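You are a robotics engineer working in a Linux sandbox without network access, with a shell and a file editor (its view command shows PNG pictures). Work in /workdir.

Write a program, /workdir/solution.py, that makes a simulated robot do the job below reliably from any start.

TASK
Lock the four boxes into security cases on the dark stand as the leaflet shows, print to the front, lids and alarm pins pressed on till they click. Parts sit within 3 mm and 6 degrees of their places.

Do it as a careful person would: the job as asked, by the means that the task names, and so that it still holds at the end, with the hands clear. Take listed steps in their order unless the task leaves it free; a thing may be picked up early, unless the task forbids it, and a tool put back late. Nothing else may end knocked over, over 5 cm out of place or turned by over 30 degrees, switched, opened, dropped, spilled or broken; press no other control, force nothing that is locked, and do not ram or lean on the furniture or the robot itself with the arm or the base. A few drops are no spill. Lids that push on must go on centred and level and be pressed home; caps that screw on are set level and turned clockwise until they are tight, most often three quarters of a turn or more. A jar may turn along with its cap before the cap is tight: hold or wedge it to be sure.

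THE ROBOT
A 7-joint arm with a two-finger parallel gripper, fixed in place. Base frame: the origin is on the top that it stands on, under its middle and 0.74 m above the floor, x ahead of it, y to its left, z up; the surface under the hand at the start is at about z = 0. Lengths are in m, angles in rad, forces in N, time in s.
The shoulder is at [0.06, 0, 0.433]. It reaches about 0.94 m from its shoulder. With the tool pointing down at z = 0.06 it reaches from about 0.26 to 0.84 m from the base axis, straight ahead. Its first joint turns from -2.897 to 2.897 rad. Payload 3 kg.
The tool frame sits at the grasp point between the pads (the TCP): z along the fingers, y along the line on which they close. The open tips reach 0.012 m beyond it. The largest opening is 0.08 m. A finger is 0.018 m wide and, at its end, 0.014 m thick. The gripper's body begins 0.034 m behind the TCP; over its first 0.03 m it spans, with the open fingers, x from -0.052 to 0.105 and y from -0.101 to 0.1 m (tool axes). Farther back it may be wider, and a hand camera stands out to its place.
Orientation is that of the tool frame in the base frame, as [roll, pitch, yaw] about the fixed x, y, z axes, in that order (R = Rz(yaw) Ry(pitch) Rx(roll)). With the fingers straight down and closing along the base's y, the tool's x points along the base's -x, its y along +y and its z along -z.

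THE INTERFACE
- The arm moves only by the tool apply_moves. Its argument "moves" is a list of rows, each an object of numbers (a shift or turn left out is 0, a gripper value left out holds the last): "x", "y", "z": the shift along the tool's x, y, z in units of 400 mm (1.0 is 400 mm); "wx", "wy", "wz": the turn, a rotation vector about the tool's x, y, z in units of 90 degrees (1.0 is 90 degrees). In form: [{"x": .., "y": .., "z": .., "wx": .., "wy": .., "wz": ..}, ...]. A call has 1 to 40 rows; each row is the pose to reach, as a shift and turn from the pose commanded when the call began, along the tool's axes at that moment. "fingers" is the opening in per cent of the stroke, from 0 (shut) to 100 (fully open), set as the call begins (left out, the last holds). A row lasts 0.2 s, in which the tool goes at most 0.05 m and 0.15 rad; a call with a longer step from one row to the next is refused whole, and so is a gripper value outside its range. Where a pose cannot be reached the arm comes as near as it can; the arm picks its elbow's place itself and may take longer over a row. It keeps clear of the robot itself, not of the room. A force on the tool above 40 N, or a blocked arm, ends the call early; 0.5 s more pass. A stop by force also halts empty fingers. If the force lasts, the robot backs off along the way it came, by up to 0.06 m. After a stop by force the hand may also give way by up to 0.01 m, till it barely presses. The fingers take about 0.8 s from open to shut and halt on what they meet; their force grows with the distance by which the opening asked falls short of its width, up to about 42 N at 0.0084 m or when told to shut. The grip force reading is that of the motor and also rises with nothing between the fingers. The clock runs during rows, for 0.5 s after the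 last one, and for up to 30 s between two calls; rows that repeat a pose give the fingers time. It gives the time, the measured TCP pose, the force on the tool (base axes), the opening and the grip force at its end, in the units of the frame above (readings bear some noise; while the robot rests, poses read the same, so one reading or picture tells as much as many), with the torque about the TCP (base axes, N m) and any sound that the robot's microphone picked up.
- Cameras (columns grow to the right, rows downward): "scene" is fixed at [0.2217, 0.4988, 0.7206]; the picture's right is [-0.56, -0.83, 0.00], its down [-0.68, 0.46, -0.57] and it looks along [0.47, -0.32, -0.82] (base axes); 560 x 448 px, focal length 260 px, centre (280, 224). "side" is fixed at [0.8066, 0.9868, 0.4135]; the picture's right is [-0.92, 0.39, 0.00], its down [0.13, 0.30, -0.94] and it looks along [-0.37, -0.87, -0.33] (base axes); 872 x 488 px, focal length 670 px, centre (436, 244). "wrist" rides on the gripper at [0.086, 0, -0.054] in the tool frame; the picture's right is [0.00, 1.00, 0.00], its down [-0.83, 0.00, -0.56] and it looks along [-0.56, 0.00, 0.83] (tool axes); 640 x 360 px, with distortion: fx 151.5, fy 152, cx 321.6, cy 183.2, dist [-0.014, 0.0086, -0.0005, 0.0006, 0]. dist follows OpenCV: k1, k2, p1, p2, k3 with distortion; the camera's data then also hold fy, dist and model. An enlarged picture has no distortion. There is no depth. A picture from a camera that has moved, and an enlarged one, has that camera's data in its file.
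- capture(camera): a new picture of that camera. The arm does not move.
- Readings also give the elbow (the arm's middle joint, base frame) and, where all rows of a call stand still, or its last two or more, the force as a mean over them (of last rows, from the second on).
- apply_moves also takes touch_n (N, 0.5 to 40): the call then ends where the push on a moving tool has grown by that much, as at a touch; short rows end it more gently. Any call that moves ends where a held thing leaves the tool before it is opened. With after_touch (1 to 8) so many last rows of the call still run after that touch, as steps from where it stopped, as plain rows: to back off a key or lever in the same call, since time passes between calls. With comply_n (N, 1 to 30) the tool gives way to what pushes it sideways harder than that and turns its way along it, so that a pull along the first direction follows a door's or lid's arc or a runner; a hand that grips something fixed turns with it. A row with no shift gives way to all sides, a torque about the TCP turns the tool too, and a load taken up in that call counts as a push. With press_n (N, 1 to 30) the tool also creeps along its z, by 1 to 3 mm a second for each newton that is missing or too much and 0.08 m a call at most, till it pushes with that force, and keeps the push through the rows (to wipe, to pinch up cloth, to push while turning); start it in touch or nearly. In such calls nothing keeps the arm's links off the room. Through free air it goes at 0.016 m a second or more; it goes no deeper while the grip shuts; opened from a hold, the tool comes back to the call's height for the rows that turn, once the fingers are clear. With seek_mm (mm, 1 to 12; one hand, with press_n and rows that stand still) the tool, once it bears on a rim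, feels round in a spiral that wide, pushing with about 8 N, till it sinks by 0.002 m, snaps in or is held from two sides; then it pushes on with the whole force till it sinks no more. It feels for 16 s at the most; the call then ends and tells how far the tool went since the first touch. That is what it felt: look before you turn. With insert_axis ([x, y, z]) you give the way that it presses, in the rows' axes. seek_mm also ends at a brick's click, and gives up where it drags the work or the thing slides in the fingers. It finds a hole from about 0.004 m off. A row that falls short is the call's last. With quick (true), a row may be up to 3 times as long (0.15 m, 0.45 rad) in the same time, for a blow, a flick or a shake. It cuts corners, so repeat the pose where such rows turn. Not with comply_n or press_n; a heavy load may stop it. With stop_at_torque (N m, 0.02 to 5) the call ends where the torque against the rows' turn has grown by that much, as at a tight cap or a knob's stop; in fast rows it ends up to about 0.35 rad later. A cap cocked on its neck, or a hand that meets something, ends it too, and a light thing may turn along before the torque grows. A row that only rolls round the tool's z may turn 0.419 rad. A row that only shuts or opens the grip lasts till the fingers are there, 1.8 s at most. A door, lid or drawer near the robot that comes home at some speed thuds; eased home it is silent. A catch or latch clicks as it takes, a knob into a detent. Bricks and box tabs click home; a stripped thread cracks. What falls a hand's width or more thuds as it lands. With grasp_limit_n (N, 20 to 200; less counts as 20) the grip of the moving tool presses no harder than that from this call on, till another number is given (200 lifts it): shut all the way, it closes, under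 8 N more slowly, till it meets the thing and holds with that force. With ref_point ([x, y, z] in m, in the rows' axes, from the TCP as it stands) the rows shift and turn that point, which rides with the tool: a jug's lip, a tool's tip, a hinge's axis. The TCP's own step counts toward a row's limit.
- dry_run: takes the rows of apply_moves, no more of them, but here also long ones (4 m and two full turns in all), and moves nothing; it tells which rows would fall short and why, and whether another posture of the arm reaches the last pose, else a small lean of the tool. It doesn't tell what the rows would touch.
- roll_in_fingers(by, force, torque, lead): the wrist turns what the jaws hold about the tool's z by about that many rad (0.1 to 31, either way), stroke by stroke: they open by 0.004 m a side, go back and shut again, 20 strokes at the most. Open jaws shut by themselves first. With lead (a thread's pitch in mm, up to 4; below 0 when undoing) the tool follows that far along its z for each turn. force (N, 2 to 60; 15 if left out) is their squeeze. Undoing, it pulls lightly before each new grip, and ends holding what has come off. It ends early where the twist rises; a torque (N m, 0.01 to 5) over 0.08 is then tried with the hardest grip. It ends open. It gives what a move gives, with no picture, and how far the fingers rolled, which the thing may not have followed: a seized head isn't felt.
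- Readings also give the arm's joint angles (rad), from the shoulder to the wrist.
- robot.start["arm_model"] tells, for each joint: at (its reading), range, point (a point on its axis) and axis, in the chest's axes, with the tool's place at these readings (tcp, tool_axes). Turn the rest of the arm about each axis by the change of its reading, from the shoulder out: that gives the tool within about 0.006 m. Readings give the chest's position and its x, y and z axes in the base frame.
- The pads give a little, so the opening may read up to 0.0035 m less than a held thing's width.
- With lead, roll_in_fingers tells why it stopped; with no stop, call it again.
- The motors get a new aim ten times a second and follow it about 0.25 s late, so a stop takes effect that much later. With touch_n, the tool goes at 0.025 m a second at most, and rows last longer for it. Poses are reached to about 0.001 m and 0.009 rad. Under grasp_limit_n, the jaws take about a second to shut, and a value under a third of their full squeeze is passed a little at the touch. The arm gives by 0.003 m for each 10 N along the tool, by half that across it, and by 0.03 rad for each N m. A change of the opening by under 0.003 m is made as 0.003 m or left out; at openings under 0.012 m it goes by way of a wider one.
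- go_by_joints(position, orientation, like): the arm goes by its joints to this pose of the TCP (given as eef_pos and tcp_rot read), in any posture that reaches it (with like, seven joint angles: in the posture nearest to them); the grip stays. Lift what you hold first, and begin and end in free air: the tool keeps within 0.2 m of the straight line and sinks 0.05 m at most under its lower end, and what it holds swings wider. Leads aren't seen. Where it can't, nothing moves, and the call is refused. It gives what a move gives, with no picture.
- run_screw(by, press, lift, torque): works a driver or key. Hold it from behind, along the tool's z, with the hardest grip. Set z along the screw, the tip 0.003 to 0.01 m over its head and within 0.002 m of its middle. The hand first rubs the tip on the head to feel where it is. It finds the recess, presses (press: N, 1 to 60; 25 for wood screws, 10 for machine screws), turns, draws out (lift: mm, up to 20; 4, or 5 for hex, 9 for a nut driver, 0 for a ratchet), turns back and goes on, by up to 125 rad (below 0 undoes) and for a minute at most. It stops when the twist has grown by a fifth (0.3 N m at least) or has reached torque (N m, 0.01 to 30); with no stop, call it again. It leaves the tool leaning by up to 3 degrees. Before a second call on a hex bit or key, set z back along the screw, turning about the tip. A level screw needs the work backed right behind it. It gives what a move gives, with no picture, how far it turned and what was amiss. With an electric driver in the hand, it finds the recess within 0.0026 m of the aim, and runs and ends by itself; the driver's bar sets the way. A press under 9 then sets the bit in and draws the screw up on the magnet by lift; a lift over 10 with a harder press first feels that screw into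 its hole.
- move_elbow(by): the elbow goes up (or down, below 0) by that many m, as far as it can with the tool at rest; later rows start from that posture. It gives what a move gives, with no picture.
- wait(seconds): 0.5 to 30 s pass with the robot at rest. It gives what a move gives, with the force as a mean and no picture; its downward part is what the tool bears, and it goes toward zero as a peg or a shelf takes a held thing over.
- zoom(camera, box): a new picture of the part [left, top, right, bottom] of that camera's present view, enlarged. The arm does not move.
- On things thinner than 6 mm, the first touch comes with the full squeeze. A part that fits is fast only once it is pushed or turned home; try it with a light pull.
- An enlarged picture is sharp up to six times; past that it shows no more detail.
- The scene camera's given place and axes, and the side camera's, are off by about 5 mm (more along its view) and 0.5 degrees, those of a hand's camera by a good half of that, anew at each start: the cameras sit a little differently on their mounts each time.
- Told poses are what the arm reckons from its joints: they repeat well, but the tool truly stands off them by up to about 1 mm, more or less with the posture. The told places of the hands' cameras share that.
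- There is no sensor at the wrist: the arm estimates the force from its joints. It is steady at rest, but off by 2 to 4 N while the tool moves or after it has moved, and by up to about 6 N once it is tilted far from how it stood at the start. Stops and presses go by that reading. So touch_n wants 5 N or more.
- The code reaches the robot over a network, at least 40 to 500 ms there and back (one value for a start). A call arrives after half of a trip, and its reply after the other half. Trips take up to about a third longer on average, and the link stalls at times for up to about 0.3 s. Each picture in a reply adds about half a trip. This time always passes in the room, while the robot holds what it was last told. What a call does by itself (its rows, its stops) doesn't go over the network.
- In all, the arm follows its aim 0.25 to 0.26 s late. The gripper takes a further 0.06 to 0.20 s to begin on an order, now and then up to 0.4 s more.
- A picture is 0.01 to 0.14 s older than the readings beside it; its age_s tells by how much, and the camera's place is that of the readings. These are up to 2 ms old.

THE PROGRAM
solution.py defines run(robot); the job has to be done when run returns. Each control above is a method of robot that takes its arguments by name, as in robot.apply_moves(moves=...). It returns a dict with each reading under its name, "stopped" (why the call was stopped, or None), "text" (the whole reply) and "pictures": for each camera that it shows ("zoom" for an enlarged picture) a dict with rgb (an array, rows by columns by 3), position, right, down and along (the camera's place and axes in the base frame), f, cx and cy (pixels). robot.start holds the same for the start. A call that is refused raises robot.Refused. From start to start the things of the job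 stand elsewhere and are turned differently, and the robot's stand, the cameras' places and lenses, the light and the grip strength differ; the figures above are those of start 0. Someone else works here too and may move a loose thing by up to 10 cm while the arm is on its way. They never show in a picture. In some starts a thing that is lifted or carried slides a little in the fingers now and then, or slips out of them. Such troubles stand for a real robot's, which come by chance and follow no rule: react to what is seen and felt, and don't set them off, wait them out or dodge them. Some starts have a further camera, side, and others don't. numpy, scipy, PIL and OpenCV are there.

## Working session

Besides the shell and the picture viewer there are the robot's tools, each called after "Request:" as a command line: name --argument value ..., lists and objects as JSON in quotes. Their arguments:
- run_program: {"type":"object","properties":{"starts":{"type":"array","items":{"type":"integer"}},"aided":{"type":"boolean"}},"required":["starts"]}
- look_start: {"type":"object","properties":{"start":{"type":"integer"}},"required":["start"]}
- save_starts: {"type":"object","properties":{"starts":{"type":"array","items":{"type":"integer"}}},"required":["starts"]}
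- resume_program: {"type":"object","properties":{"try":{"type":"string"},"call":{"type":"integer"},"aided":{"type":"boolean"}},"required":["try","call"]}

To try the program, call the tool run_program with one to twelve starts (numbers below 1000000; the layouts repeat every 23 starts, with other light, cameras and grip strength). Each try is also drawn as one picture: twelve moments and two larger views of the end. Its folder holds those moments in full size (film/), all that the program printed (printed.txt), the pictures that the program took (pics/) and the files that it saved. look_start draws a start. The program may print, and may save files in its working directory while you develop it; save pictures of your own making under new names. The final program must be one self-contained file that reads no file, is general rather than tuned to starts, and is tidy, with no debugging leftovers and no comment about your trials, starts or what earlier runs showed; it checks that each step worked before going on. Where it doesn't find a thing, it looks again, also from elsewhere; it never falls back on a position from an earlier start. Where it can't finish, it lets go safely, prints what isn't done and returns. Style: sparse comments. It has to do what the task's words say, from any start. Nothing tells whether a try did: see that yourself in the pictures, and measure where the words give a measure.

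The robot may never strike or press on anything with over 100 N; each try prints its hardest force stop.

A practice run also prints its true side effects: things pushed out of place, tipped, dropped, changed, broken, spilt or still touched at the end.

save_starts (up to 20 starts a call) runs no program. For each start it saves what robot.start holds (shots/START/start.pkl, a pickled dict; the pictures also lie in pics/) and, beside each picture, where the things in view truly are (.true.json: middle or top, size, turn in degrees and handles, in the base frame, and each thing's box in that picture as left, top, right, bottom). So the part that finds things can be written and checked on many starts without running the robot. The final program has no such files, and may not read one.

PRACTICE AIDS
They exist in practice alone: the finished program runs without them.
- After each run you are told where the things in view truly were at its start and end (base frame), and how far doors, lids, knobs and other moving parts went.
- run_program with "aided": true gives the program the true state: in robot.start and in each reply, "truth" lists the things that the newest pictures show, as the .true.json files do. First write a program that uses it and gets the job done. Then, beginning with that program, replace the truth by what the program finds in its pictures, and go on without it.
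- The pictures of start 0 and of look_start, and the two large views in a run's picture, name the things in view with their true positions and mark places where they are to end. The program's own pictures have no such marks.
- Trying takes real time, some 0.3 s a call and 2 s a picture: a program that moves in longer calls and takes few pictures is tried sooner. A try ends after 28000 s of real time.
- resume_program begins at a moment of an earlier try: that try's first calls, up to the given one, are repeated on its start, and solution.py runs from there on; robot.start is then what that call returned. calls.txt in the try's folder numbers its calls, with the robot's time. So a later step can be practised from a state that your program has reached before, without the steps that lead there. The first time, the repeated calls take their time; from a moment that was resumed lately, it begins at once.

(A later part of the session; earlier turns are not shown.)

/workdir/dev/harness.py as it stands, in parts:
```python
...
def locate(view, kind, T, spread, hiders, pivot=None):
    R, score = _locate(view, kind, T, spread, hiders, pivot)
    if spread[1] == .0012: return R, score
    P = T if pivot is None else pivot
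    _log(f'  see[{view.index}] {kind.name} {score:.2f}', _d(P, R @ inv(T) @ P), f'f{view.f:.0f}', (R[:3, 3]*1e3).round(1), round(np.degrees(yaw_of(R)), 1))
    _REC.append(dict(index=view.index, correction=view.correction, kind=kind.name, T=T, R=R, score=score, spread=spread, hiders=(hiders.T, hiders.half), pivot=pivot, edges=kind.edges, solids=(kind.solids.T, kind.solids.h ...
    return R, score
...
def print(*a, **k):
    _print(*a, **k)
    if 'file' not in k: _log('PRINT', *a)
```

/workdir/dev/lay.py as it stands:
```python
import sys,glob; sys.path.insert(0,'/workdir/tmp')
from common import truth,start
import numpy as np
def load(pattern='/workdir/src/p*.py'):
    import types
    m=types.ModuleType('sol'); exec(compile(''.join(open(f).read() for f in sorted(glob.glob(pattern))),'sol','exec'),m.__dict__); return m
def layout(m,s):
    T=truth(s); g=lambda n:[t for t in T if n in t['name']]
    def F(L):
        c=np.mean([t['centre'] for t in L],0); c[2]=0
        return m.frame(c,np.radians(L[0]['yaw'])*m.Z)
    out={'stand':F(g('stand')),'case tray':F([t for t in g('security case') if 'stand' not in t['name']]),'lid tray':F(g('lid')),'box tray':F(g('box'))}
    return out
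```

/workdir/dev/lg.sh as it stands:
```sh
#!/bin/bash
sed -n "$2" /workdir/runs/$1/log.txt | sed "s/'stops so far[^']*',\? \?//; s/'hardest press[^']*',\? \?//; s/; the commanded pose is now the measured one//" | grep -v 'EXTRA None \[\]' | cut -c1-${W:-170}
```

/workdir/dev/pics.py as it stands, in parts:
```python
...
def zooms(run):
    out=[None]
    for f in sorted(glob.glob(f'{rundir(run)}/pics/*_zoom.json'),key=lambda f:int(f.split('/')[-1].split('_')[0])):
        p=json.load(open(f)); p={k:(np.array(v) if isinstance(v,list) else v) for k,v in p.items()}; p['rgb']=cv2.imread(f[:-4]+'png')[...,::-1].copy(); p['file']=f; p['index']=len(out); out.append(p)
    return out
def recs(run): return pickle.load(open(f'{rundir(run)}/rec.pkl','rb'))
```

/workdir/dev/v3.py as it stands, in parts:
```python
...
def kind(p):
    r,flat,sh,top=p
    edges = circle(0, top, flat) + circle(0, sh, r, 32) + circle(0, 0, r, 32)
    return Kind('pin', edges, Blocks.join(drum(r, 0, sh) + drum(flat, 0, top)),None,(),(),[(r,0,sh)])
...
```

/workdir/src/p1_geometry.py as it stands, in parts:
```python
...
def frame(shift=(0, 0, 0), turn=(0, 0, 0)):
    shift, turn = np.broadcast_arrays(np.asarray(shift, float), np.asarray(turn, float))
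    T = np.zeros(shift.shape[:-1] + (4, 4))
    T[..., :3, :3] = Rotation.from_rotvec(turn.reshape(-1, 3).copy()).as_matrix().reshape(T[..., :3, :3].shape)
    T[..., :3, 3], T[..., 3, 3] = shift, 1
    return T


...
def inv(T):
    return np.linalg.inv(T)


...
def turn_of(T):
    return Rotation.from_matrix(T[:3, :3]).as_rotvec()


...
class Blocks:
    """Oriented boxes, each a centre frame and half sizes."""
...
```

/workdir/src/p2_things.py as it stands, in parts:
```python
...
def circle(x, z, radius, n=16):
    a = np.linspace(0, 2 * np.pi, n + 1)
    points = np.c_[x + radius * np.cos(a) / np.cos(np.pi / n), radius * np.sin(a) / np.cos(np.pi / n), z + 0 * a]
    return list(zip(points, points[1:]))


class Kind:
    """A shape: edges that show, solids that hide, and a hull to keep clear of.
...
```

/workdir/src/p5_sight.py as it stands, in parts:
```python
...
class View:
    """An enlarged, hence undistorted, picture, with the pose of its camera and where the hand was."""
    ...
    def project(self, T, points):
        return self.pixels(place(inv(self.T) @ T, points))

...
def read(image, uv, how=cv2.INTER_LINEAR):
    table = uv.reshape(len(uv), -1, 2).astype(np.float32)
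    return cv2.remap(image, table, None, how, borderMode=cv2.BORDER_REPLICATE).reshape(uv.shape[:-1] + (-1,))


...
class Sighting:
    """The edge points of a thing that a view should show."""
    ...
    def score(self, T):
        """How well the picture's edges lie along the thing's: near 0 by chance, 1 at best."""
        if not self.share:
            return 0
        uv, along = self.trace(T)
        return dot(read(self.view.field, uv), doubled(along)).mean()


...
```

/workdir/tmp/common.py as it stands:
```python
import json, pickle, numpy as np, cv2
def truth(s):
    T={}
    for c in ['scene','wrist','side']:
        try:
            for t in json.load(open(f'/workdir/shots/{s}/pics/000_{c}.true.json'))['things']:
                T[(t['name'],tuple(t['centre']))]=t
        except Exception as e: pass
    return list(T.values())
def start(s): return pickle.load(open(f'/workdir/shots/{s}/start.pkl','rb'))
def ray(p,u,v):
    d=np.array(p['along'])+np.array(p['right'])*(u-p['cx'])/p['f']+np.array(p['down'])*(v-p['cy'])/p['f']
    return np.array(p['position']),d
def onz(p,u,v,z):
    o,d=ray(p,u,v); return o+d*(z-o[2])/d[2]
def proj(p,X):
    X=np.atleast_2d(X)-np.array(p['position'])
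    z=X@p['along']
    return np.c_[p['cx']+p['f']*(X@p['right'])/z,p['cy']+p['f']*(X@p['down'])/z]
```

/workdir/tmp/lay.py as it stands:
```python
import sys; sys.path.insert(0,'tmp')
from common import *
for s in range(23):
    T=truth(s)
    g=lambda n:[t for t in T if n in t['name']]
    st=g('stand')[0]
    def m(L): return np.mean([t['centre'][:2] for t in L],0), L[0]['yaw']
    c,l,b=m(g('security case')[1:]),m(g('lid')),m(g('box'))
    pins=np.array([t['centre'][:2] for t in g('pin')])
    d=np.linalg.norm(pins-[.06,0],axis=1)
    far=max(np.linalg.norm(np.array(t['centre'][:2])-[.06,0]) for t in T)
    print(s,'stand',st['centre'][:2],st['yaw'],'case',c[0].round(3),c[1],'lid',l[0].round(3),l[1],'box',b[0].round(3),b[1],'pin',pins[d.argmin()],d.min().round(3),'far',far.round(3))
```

```bash
cd /workdir; cat src/p5_sight.py; cat dev/view.py; sed -n 80,130p dev/harness.py
```

```text
# ---------------------------------------------------------------- fitting edges in pictures

class View:
    """An enlarged, hence undistorted, picture, with the pose of its camera and where the hand was."""

    def __init__(self, picture, correction=np.eye(4), hand=Blocks.of()):
        u, _, v = np.linalg.svd(np.c_[picture['right'], picture['down'], picture['along']])
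        self.T = axes(*(u @ v).T, picture['position']) @ correction
        self.rgb, self.f, self.hand = picture['rgb'], picture['f'], hand
        self.centre = np.array([picture['cx'], picture['cy']]) - .5
        self.image = cv2.GaussianBlur(np.sqrt(self.rgb.astype(np.float32) + 12), (0, 0), .9)
        self.field, self.noise = edge_field(self.image)

    def pixels(self, local):
        return self.centre + self.f * local[..., :2] / np.maximum(local[..., 2:], 1e-3)

    def project(self, T, points):
        return self.pixels(place(inv(self.T) @ T, points))

    def holds(self, uv, margin=4):
        return ((uv > margin) & (uv < np.array(self.rgb.shape[1::-1]) - 1 - margin)).all(-1)

    def edges_near(self, uv, along, reach):
        """The likeliest edge across each point: its offset in pixels, and a weight."""
        normal, steps = along @ [[0, 1], [-1, 0]], np.arange(-reach - 1, reach + 1.01, .5)
        line = uv[:, None] + steps[:, None] * normal[:, None]
        profile = np.mean([read(self.image, line + k * along[:, None], cv2.INTER_CUBIC) for k in (-3, -1.5, 0, 1.5, 3)], 0)
        slope = np.linalg.norm(profile[:, 2:] - profile[:, :-2], axis=2) / self.noise
        before, at, after, steps = slope[:, :-2], slope[:, 1:-1], slope[:, 2:], steps[2:-2]
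        merit = ((at >= after) & (at > before)) * at / (at + 4) * np.exp(-(steps / reach) ** 2)
        k = np.arange(len(uv)), merit.argmax(1)
        between = (before[k] - after[k]) / np.minimum(before[k] - 2 * at[k] + after[k], -1e-6) / 4
        return steps[k[1]] + between.clip(-.5, .5), normal, (merit[k] > 0) * at[k] ** 2 / (at[k] ** 2 + 9)


def read(image, uv, how=cv2.INTER_LINEAR):
    table = uv.reshape(len(uv), -1, 2).astype(np.float32)
    return cv2.remap(image, table, None, how, borderMode=cv2.BORDER_REPLICATE).reshape(uv.shape[:-1] + (-1,))


def edge_field(image):
    """Edge directions as vectors at the doubled angle, of a length up to 1, and the level of the grain."""
    gy, gx = np.gradient(image, axis=(0, 1))
    tensor = cv2.GaussianBlur(np.dstack([dot(gx, gx) - dot(gy, gy), 2 * dot(gx, gy), dot(gx, gx) + dot(gy, gy)]), (0, 0), .7)
    noise = max(np.sqrt(np.quantile(tensor[..., 2], .35)), .012)
    return tensor[..., :2] / (tensor[..., 2:] + 9 * noise ** 2), noise


def doubled(along):
    return np.stack([along[..., 1] ** 2 - along[..., 0] ** 2, -2 * along[..., 0] * along[..., 1]], -1)


def dots(edges, step):
    """Points along edges, and the edges' directions there."""
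    run = edges[:, 1] - edges[:, 0]
    counts = np.maximum(np.linalg.norm(run, axis=1) // step, 1).astype(int)
    which = np.repeat(np.arange(len(edges)), counts)
    return edges[which, 0] + run[which] * np.concatenate([(np.arange(n) + .5) / n for n in counts])[:, None], unit(run[which])


def outline(kind, eye):
    side = unit(np.cross(Z, eye))
    limbs = [[z * Z + r * s * side for z in ends] for r, *ends in kind.rounds for s in (1, -1)]
    return np.concatenate([kind.edges, np.reshape(limbs, (-1, 2, 3))])


class Sighting:
    """The edge points of a thing that a view should show."""

    def __init__(self, view, kind, T, hiders):
        eye = place(inv(T), view.T[:3, 3])
        self.step = max(.001, 4 * np.linalg.norm(eye) / view.f)
        points, ways = dots(outline(kind, eye), self.step)
        facing = ~kind.solids.hide(eye, points)
        seen = facing & view.holds(view.project(T, points)) & ~hiders.hide(view.T[:3, 3], place(T, points))
        self.view, self.points, self.ways = view, points[seen], ways[seen]
        self.share = seen.sum() / facing.sum() if seen.sum() >= 12 else 0

    def trace(self, T):
        uv = self.view.project(T, self.points)
        return uv, unit(self.view.project(T, self.points + 1e-4 * self.ways) - uv)

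    def score(self, T):
        """How well the picture's edges lie along the thing's: near 0 by chance, 1 at best."""
        if not self.share:
            return 0
        uv, along = self.trace(T)
        return dot(read(self.view.field, uv), doubled(along)).mean()


def adjust(sightings, poses, sigma, x, reaches=(3, 2, 1.5)):
    """Refines the parameters x, where poses(x) gives a pose for each sighting and sigma their prior spread."""
    for reach in reaches:
        rows = []
        nudged = [poses(x + dx) for dx in 1e-5 * np.eye(len(x))]
        for k, (s, T) in enumerate(zip(sightings, poses(x))):
            uv, along = s.trace(T)
            offset, normal, weight = s.view.edges_near(uv, along, reach)
            moved = s.view.project(np.array([n[k] for n in nudged]), s.points)
            rows.append((dot(moved - uv, normal).T / 1e-5, offset, weight))
        J, offset, weight = map(np.concatenate, zip(*rows))
        step = np.zeros(len(x))
        for _ in range(6):
            w = weight / (1 + ((J @ step - offset) / (.3 * reach)) ** 2) / 2
            step = np.linalg.solve(J.T @ (J * w[:, None]) + np.diag(sigma ** -2), J.T @ (w * offset) - x / sigma ** 2)
        x = x + step
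    return x


def locate(view, kind, T, spread, hiders, pivot=None):
    """Best pose of a thing near T, and its score; spread bounds the shifts and turns in the pivot's axes."""
    pivot, spread = T if pivot is None else pivot, np.array(spread)
    rest = inv(pivot) @ T

    def pose(x):
        return pivot @ frame(x[..., :3], x[..., 3:]) @ rest

    first = Sighting(view, kind, T, hiders)
    if not first.share:
        return T, 0
    thin = slice(None, None, len(first.points) // 250 + 1)
    points, (uv, along) = first.points[thin], (a[thin] for a in first.trace(T))
    travel = np.linalg.norm(view.project(pose(np.diag(spread)), points) - uv, axis=-1).mean(1)
    grain = next(g for g in 2.5 * 1.15 ** np.arange(40) if np.prod(2 * (travel // g) + 1) < 5000)
    grid = [np.arange(-n, n + 1) * s / (n + .5) for n, s in zip(travel // grain, spread)]
    grid = np.stack(np.meshgrid(*grid), -1).reshape(-1, 6)
    field = cv2.GaussianBlur(view.field, (0, 0), .35 * grain)
    merit = dot(read(field, view.project(pose(grid), points)), doubled(along)).mean(1)
    found = []
    for _ in range(3):
        x = grid[merit.argmax()]
        merit[np.linalg.norm((grid - x) / spread * travel, axis=1) < 2.2 * grain] = -1
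        sighting = Sighting(view, kind, pose(x), hiders)
        if sighting.share:
            x = adjust([sighting], lambda x: [pose(x)], spread / 2, x, (grain, 2, 1.5))
            found.append((pose(x), sighting.score(pose(x))))
    return max(found, key=lambda f: f[1], default=(T, 0))


def search(view, group, centre, radius, yaws, cell=.004):
    """Likely level poses of a group within the radius of the centre, best first."""
    points, ways = dots(group.tops, 2.5 * cell)
    points, ways = points[np.abs(ways[:, 2]) < .3], ways[np.abs(ways[:, 2]) < .3]
    n, rim = int(radius / cell), int(np.linalg.norm(points[:, :2], axis=1).max() / cell) + 2
    ticks = np.arange(-n - rim, n + rim + 1) * cell
    ground = np.stack(np.broadcast_arrays(ticks[None] + centre[0], ticks[:, None] + centre[1], 0), -1)
    image = cv2.GaussianBlur(view.image, (0, 0), max(.3 * view.f * cell / np.linalg.norm(view.T[:3, 3] - centre), .3))
    levels, level_of = np.unique(np.round((points[:, 2] + centre[2]) / cell) * cell, return_inverse=True)
    fields = [edge_field(read(image, uv))[0] * view.holds(uv)[..., None]
              for uv in (view.project(np.eye(4), ground + level * Z) for level in levels)]
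    found = []
    for yaw in yaws:
        T, total = frame(turn=yaw * Z), 0
        cells = np.round(place(T, points)[:, :2] / cell).astype(int) + rim
        for (i, j), way, level in zip(cells, doubled(place(T, ways)).astype(np.float32), level_of):
            total = total + fields[level][j:j + 2 * n + 1, i:i + 2 * n + 1] @ way
        j, i = np.unravel_index(total.argmax(), total.shape)
        found.append((total[j, i], frame(ground[j + rim, i + rim] + centre[2] * Z, yaw * Z)))
    best = []
    for _, T in sorted(found, key=lambda f: -f[0]):
        if all(apart(T, B)[0] > .015 or apart(T, B)[1] > .3 for B in best):
            best.append(T)
    return best[:3]


def finger_marks(width):
    """The edges of the pads that the hand camera sees, in the tool frame."""
    near, far, back, tip = .0094, -.0079, PAD_BACK, .0107
    marks = np.array([((near, .0093, -.0035), (near, .0093, .009)), ((near, .01425, -.0035), (near, .01425, .009)),
                      ((near, .001, back), (near, .007, back)), ((far, .001, back), (far, .007, back)),
                      ((.008, .0081, back), (-.008, .0081, back)), ((near, .0098, tip), (near, .0132, tip))]) + width / 2 * Y
    return Kind('fingers', np.concatenate([marks, marks * (1, -1, 1)]), [])
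"""view.py RUN index...  : the program's zooms with its fits"""
from lay import *; from pics import *; from show import *
m=load(); KINDS={k.name:k for k in [*m.CASES.values(),*m.BOXES.values(),*m.LIDS.values(),m.PIN,m.STAND,m.LEAFLET,*m.TRAYS]}
Zs=zooms(sys.argv[1]); R=recs(sys.argv[1]); ims=[]
for a in sys.argv[2:]:
    i=int(a.rstrip('r')); rs=[r for r in R if r['index']==i]
    v=m.View(Zs[i],rs[0]['correction'] if rs else np.eye(4))
    ims.append(label(overlay(m,v,[] if a[-1]=='r' else [(m.Kind('',r['edges'],m.Blocks(*r['solids']),rounds=r['rounds']),r['R'],m.Blocks(*r['hiders'])) for r in rs if r['score']>float(__import__('os').environ.get('TH',0))][-12:],S=1),f'{i} '+' '.join(f"{r['kind']} {r['score']:.2f}" for r in rs[-3:])))
sheet(ims,'/workdir/tmp/a.png',2)
    _log(f'  HUNT {[c.view.index for c in clues]} {kind.name} {score:.2f} at', (place(T, kind.hull.T[0, :3, 3]) * 1e3).round(), 'up', T[2, :3].round(2), f'ceil {ceiling:.3f} cpu {_time.process_time() - t0:.0f}')
    for c in clues:
        _REC.append(dict(index=c.view.index, correction=c.view.correction, kind=kind.name, T=T, R=T, score=score, hiders=(c.hiders.T, c.hiders.half), edges=kind.edges, solids=(kind.solids.T, kind.solids.half), rounds=kind.rounds, hand=(c.view.hand.T, c.view.hand.half), hunt=(centre, radius, ceiling, guesses), state=_state(_JOB[0]), pivot=None))
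    return T, score
_JOB = []; _jinit = Job.__init__
def _ji(self, robot):
    _jinit(self, robot); _JOB.append(self)
Job.__init__ = _ji
_KINDS = {k.name: k for k in [*ORDER, STAND, LEAFLET, *TRAYS]}
_STATES = {}
def _state(job):
    sc = job.scene
    return dict(things=[(t.kind.name, t.T.tolist(), sc.things.index(t.seat) if t.seat else None, {k: v for k, v in vars(t).items() if isinstance(v, (bool, int))}) for t in sc.things], correction=sc.correction.tolist(), mount=sc.mount.tolist())
def _restore(job, st):
    sc = job.scene; sc.things = [Thing(_KINDS[n], np.array(T)) for n, T, _, _ in st['things']]
    for t, (_, _, k, flags) in zip(sc.things, st['things']):
        t.seat = None if k is None else sc.things[k]; vars(t).update(flags)
    sc.correction, sc.mount = np.array(st['correction']), np.array(st['mount'])
    sc.stand, sc.leaflet = sc.things[:2]; sc.trays = {t.kind.name: t for t in sc.things if t.kind in TRAYS}
_advance = Job.advance
def _adv(self):
    _STATES[self.arm.robot.n] = _state(self); _log(f'== advance after call {self.arm.robot.n}')
    return _advance(self)
Job.advance = _adv
_print = print
def print(*a, **k):
    _print(*a, **k)
    if 'file' not in k: _log('PRINT', *a)
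```

```bash
cd /workdir/dev; python3 view.py 029_start101 34 38 31 34r; W=150 ./lg.sh 029_start101 '36,70p'
```

```text
  see[None] lid tray 0.34 [-2.3  0.9  0.1  0.2 -2.1  5.3] f670 [ 111.8 -225.     0.1] 44.6
  see[None] lid tray 0.42 [-1.   3.3 -0.7  0.7  1.2 60.3] f670 [ 435.2 -130.1   -0.7] 42.8
  #2 t28 swing [277. 150. 322.] [ 1.5 -1.  -1.   2.9 -0.6  1.3  1.1] dq 0.05 w80.0
  see[1] case tray 0.47 [-1.3  4.   0.  -0.9  0.4  7. ] f211 [509.7 140.1   0. ] -135.8
  see[1] case tray 0.09 [-7.  -0.2 -0.9 -0.8  0.3 51.1] f211 [279.7 -34.   -0.9] -143.3
  see[1] case tray 0.12 [ 6.8 -6.2 -1.2  0.4 -0.1  6.8] f211 [ 391.2 -157.9   -1.2] 43.6
  #4 t32 swing [477.  49. 322.] [ 0.8 -0.1 -0.7  2.4 -0.   1.1  0.1] dq 0.03 w80.0
  see[2] case tray 0.48 [-2.3 -0.6 -1.2 -1.1 -0.6  5.5] f212 [511.3 140.   -1.2] -135.9
  see[2] case tray 0.19 [ -5.1  -9.9  -1.8   2.7  -0.4 -62.4] f212 [287.8 -11.1  -1.8] -144.8
  see[2] case tray 0.18 [  2.9   1.3   0.8  -0.2   0.  -55.5] f212 [355.2 -59.1   0.8] 40.0
  #6 t36 swing [ 376. -301.  322.] [ 0.2 -0.1 -0.9  2.4 -0.3  1.1 -0.5] dq 0.02 w80.0
  see[3] case tray 0.20 [ 0.5 -0.6 -0.5 -0.3  0.4 -3.6] f212 [ 417.2 -143.9   -0.5] -136.4
  see[3] case tray 0.16 [ 4.  -4.8 -0.8  0.  -0.3 56.1] f212 [ 359.9 -438.8   -0.8] -138.0
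  see[3] case tray 0.09 [-0.1  2.8 -0.3 -0.1 -1.3  2.9] f212 [291.6 -70.2  -0.3] -146.0
  #8 t40 swing [401. 277. 322.] [ 0.5 -0.1  0.3  2.4 -0.2  1.  -0.7] dq 0.19 w80.0
  see[4] case tray 0.54 [-1.4  1.6 -3.6 -3.  -0.1  5.3] f211 [510.1 141.8  -3.6] -135.9
  see[4] case tray 0.20 [ 2.6 -0.4  0.1  0.5 -1.2 -2.7] f211 [470.2 215.5   0.1] 44.2
  see[4] case tray 0.14 [ -3.2  10.2   0.   -1.    1.  -56.8] f211 [494.4 143.5   0. ] -124.5
  #10 t45 swing [627. -49. 322.] [-0.2  0.4  0.2  1.8 -0.1  1.3 -0. ] dq 0.01 w80.0
  see[5] case tray 0.62 [-1.3 -1.6 -1.6  2.9  0.6 12.6] f212 [511.9 140.1  -1.6] -135.8
  see[5] case tray 0.22 [ -0.9  -9.9   1.4  -1.4  -0.4 -72.5] f212 [ 424.6 -135.4    1.4] -130.7
  see[5] case tray 0.23 [ -3.1  -0.4   0.1  -0.4  -1.4 -48. ] f212 [ 422.1 -136.4    0.1] 41.3
  #12 t52 swing [446. -30. 395.] [-0.1 -0.3  0.1  2.5  0.   1.2 -3.2] dq 0.04 w80.0
  see[6] stand 0.79 [-0.3  0.7 -1.5 -1.4 -3.5  5.1] f458 [271.6 -22.8  -1.5] -143.4
  see[6] stand 0.45 [ 0.4 -1.1 -0.6 -0.1  1.9 -4.5] f458 [271.9 -23.   -0.6] 36.6
  see[6] stand 0.23 [ 5.1 -5.1  0.2  0.4 -0.  69.7] f458 [301.8 -16.7   0.2] 29.8
  see[7] fingers 0.76 [-1.3 -0.5  0.9 -0.  -0.   0. ] f404 [444.9 -29.3 394. ] -177.7
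  see[6] stand 0.79 [ 0.4 -0.3 -2.1 -4.7 -7.   0.9] f458 [271.1 -22.8  -2.1] -143.3
  #15 t56 swing [ 309. -189.  351.] [-0.5 -0.6 -0.2  2.8  0.   1.  -2.3] dq 0.01 w80.0
  see[8] stand 0.78 [ 1.   0.6 -1.  -5.4 -2.1 14.2] f448 [273.1 -20.5  -1. ] -143.1
  see[8] stand 0.44 [-1.1 -0.6 -0.8  5.6  2.9  4.8] f448 [273.1 -20.5  -0.8] 36.9
  see[8] stand 0.29 [ -1.4  -8.9  -0.4   1.2  -0.5 -71.4] f448 [347.2 -86.5  -0.4] 42.5
  see[9] fingers 0.82 [-0.4 -0.4 -0.1 -0.  -0.  -0. ] f404 [ 309.4 -188.5  350.7] 89.0
  see[8] stand 0.78 [-0.1 -0.2 -1.3 -7.8 -2.2  0.1] f448 [273.1 -20.2  -1.3] -143.1
review 
```

View /workdir/tmp/a.png

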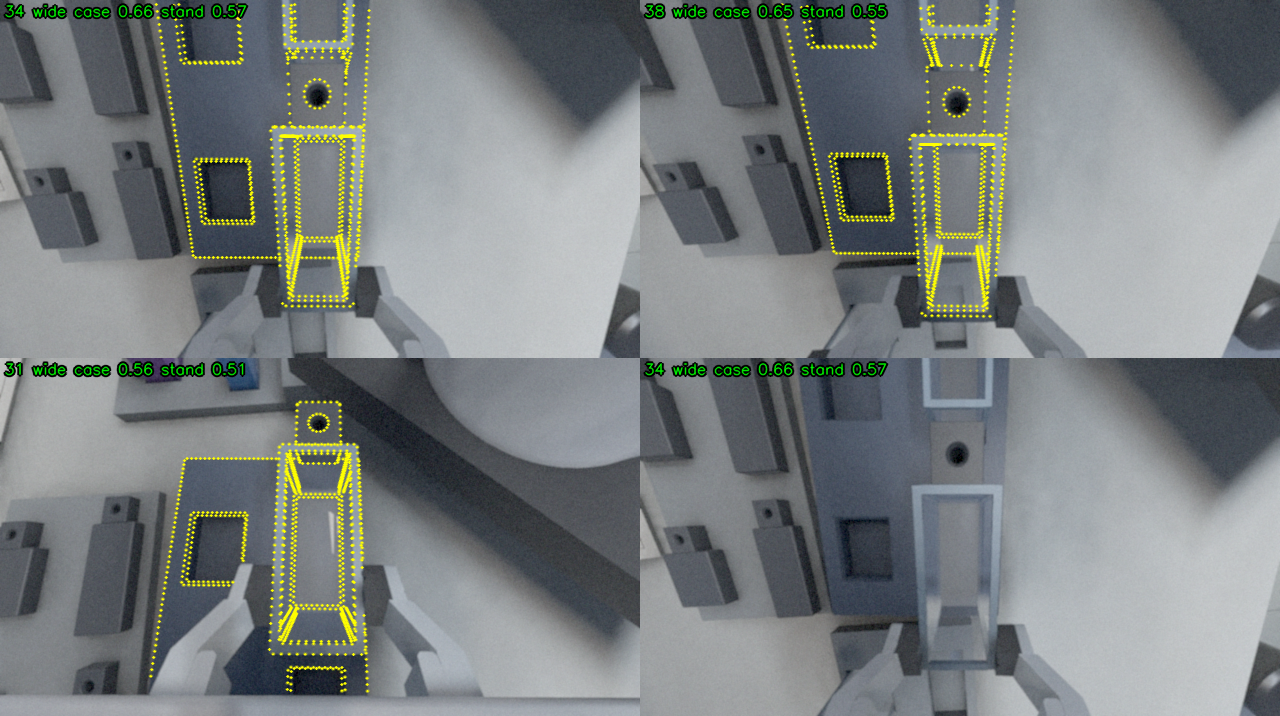

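```bash
cd /workdir/dev; cat > t25.py <<'E'
from lay import *; from pics import *; from show import *
m=load(); run=sys.argv[1]
Zs=zooms(run); R=recs(run); ims=[]
for a in sys.argv[2:]:
    i=int(a); rs=[r for r in R if r['index']==i]
    v=m.View(Zs[i],rs[0]['correction'])
    r=rs[0]
    k=m.Kind('',r['edges'],m.Blocks(*r['solids']),rounds=r['rounds'])
    uv=v.project(r['R'],k.edges.reshape(-1,3)); lo=(uv.min(0)-15).astype(int).clip(0); hi=(uv.max(0)+15).astype(int)
    S=3
    raw=cv2.resize(v.rgb,None,fx=S,fy=S,interpolation=cv2.INTER_CUBIC)
    raw=np.clip((raw.astype(float)-60)*2.0,0,255).astype(np.uint8)
    im=raw.copy()
    s=m.Sighting(v,k,r['R'],m.Blocks(*r['hiders']))
    for p in v.project(r['R'],s.points): cv2.circle(im,tuple(((p+.5)*S).astype(int)),1,(255,0,0),-1)
    ims+= [x[lo[1]*S:hi[1]*S,lo[0]*S:hi[0]*S] for x in (raw,im)]
H=max(i.shape[0] for i in ims)
Image.fromarray(np.hstack([np.pad(i,((0,H-i.shape[0]),(0,4),(0,0))) for i in ims])).save('/workdir/tmp/a.png')
E
python3 - <<'E'
import re
print(open('/workdir/dev/show.py').read()[:600])
E
sed -i '1s/^/from PIL import Image; import cv2\n/' t25.py; python3 t25.py 029_start101 34 40
```

```text
import numpy as np, cv2
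def overlay(m,view,items,hiders=None,S=2,crop=None,gam=.6):
    im=cv2.resize((255*(view.rgb/255.)**gam).astype(np.uint8),None,fx=S,fy=S,interpolation=cv2.INTER_CUBIC)
    for it in items:
        kind,T=it[:2]; h=it[2] if len(it)>2 else (hiders or m.Blocks.of())
        s=m.Sighting(view,kind,T,h)
        for u in (view.project(T,s.points)+.5)*S-.5:
            cv2.circle(im,tuple(int(a*16) for a in u),14,(255,255,0),-1,cv2.LINE_AA,4)
    return im
def sheet(ims,path,n=2):
    h=max(i.shape[0] for i in ims); w=max(i.shape[1] for i in ims)
    ims=[cv2.copyMakeBorder(i,
```

View /workdir/tmp/a.png

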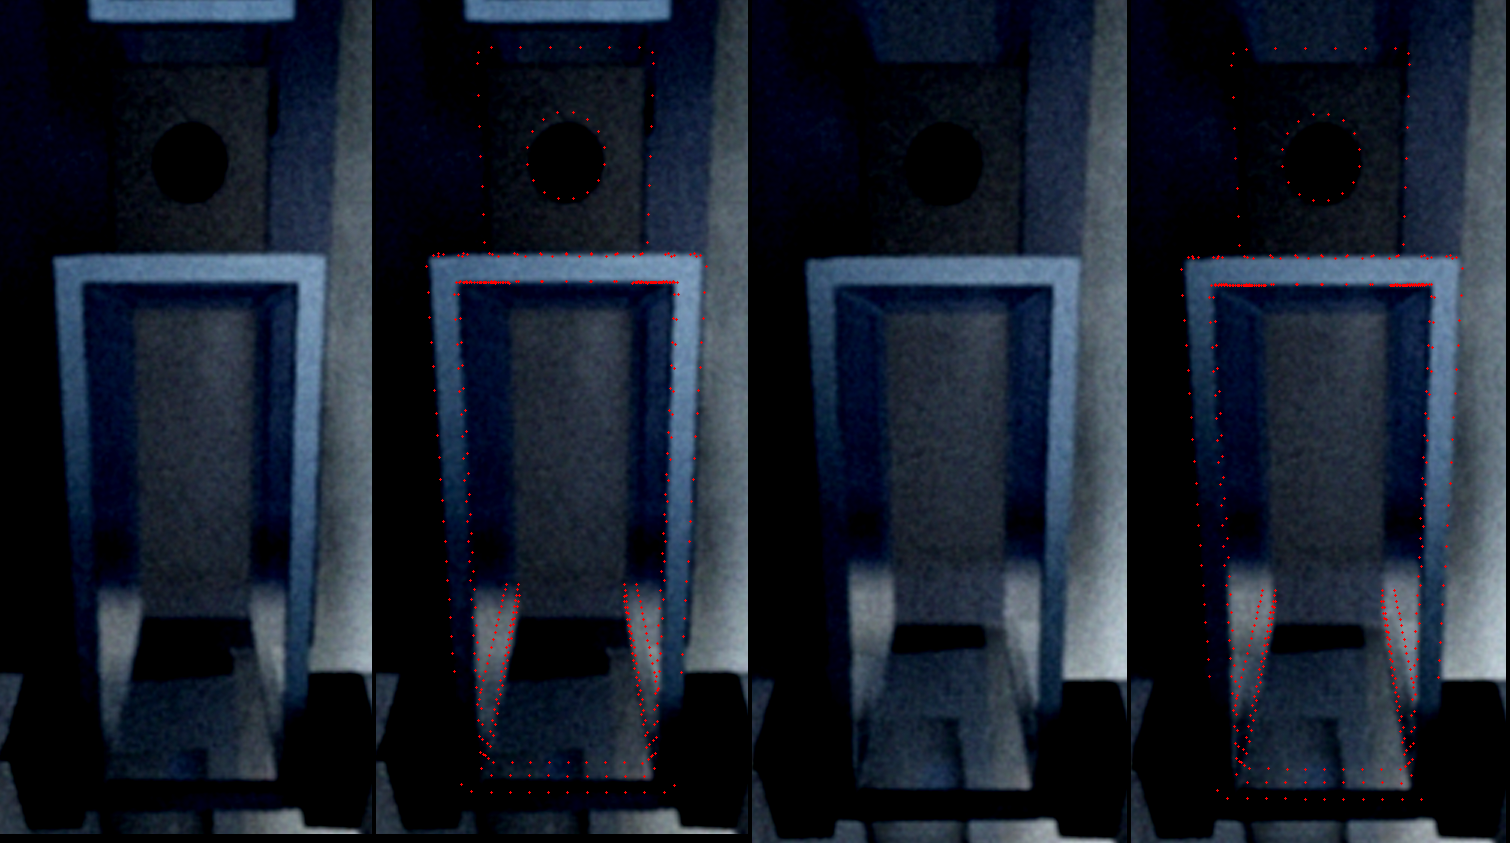

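```bash
cd /workdir/dev; cat > t26.py <<'E'
from lay import *; from pics import *; from show import *
m=load(); run=sys.argv[1]
Zs=zooms(run); R=recs(run)
np.set_printoptions(suppress=True,linewidth=200)
KINDS={k.name:k for k in m.ORDER}
for a in sys.argv[2:]:
    i=int(a); r=[r for r in R if r['index']==i][0]
    v=m.View(Zs[i],r['correction']); kind=KINDS[r['kind']]; tool=r['pivot']; E=r['T']; hid=m.Blocks(*r['hiders'])
    print(i,kind.name)
    for lean in np.arange(-.3,.41,.05):
        T=tool@m.frame(turn=lean*m.Y)@m.inv(tool)@E
        F,s=m.locate(v,kind,T,m.SLID,hid,tool)
        D=m.inv(tool)@F@m.inv(E)@tool
        print(f'{lean:.2f} {s:.3f}',np.r_[D[:3,3]*1e3,m.turn_of(D)*1e3].round(1))
E
python3 t26.py 029_start101 34 40
```

```text
34 wide case
-0.30 0.322 [   6.7    0.1   -0.3   -0.1 -302.7    1.8]
-0.25 0.364 [   5.     0.1   -0.9    0.8 -241.3    3.1]
-0.20 0.394 [   3.5   -0.    -0.5    2.7 -194.3    3.5]
-0.15 0.461 [   2.5    0.1   -2.5    1.  -125.6    2.4]
-0.10 0.506 [  0.9   0.1  -0.   -0.7 -74.4  -2.5]
-0.05 0.548 [ -0.1   0.2   0.2  -0.9 -23.   -1.6]
-0.00 0.575 [-0.5  0.1  0.3 -1.4  4.8 -2.2]
0.05 0.660 [-2.   0.   3.5 -1.7 88.1  0.2]
0.10 0.655 [-2.  -0.   3.3 -2.  90.   0.4]
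0.15 0.614 [ -2.7   0.    5.4  -0.1 132.    1.1]
0.20 0.590 [ -2.8  -0.    5.4   0.2 138.3   0.9]
0.25 0.368 [ -3.8  -0.2  -0.1   1.7 241.4  -0.9]
0.30 0.333 [ -4.5  -0.1   4.8   1.7 301.4  -0.1]
0.35 0.309 [ -5.7  -0.2   3.7   1.8 349.    0. ]
0.40 0.294 [ -5.7  -0.2   4.6   0.3 392.2   2.9]
40 wide case
-0.30 0.369 [   7.3   -0.    -4.5    1.3 -291.7    0.3]
-0.25 0.404 [   5.5   -0.1   -4.3    0.4 -234.6    2.3]
-0.20 0.466 [   4.    -0.1   -4.4    1.1 -166.     0.8]
-0.15 0.516 [   2.2   -0.    -2.3   -0.7 -109.     2.7]
-0.10 0.577 [  2.1  -0.2  -4.   -0.  -85.8   1.8]
-0.05 0.576 [  1.1  -0.1  -2.3   0.3 -47.2   0.3]
-0.00 0.653 [ 0.1 -0.2 -1.  -0.1  2.1  1.4]
0.05 0.622 [-0.8 -0.2  0.7  0.6 42.8  1.7]
0.10 0.602 [-0.9 -0.1  0.7  0.6 46.1  1.6]
0.15 0.382 [ -2.6  -0.6  -4.6   1.5 137.4  -6.7]
0.20 0.323 [ -3.9  -0.5   0.6   2.2 184.   -5.3]
0.25 0.275 [ -1.4  -1.    4.5   2.7 248.4  -1.9]
0.30 0.236 [ -8.4   0.1  -0.4  -0.6 303.   -0.7]
0.35 0.242 [ -8.8   0.7  -3.9  -3.  346.5   1.9]
0.40 0.233 [ -8.6   0.8   0.3  -2.4 398.9  -0.5]
```

```bash
cd /workdir/dev; cat > t27.py <<'E'
from PIL import Image; import cv2
from lay import *; from pics import *; from show import *
m=load(); run=sys.argv[1]
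Zs=zooms(run); R=recs(run)
np.set_printoptions(suppress=True,linewidth=200)
KINDS={k.name:k for k in m.ORDER}
i=int(sys.argv[2]); r=[r for r in R if r['index']==i][0]
v=m.View(Zs[i],r['correction']); kind=KINDS[r['kind']]; tool=r['pivot']; E=r['T']; hid=m.Blocks(*r['hiders'])
best=[]
for lean in np.arange(-.1,.31,.02):
    T=tool@m.frame(turn=lean*m.Y)@m.inv(tool)@E
    s=m.Sighting(v,kind,T,hid); res=[]
    for x in np.arange(-.008,.0081,.0004):
        for z in np.arange(-.008,.0121,.0005):
            F=tool@m.frame((x,0,z),lean*m.Y)@m.inv(tool)@E
            res.append((s.score(F),x,z,F))
    b=max(res,key=lambda r:r[0]); print(f'{lean:.2f} {b[0]:.3f} {b[1]*1e3:.1f} {b[2]*1e3:.1f}'); best.append(b[3])
F=m.locate(v,kind,r['R'],(.004,.002,.004,.03,.08,.03),hid,tool)
D=m.inv(tool)@F[0]@m.inv(E)@tool; print(F[1],np.r_[D[:3,3]*1e3,m.turn_of(D)*1e3].round(1))
uv=v.project(r['R'],kind.edges.reshape(-1,3)); lo=(uv.min(0)-15).astype(int).clip(0); hi=(uv.max(0)+15).astype(int); S=3
raw=cv2.resize((255*(v.rgb/255.)**.7).astype(np.uint8),None,fx=S,fy=S,interpolation=cv2.INTER_CUBIC); ims=[]
for k in (5,9,13,15):
    im=raw.copy(); s=m.Sighting(v,kind,best[k],hid)
    for p in v.project(best[k],s.points): cv2.circle(im,tuple(((p+.5)*S).astype(int)),1,(255,0,0),-1)
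    ims.append(im[lo[1]*S:hi[1]*S,lo[0]*S:hi[0]*S])
Image.fromarray(np.hstack(ims)).save('/workdir/tmp/a.png')
E
python3 t27.py 029_start101 34
```

```text
-0.10 0.495 1.6 -0.5
-0.08 0.507 1.2 -0.5
-0.06 0.524 0.8 0.0
-0.04 0.534 0.4 0.0
-0.02 0.551 0.0 0.5
0.00 0.573 -0.4 0.5
0.02 0.577 -0.8 1.0
0.04 0.595 -0.8 1.0
0.06 0.638 -0.8 1.0
0.08 0.656 -1.6 3.0
0.10 0.645 -2.0 3.0
0.12 0.585 -2.0 3.0
0.14 0.614 -2.8 5.5
0.16 0.576 -3.2 6.0
0.18 0.508 -3.2 6.0
0.20 0.458 -3.2 6.0
0.22 0.408 -3.6 8.5
0.24 0.387 -4.0 0.5
0.26 0.368 -4.4 3.0
0.28 0.359 -4.4 3.0
0.30 0.346 -4.4 3.5
0.654892163609123 [-2.  -0.1  3.3 -6.1 89.7  0.1]
```

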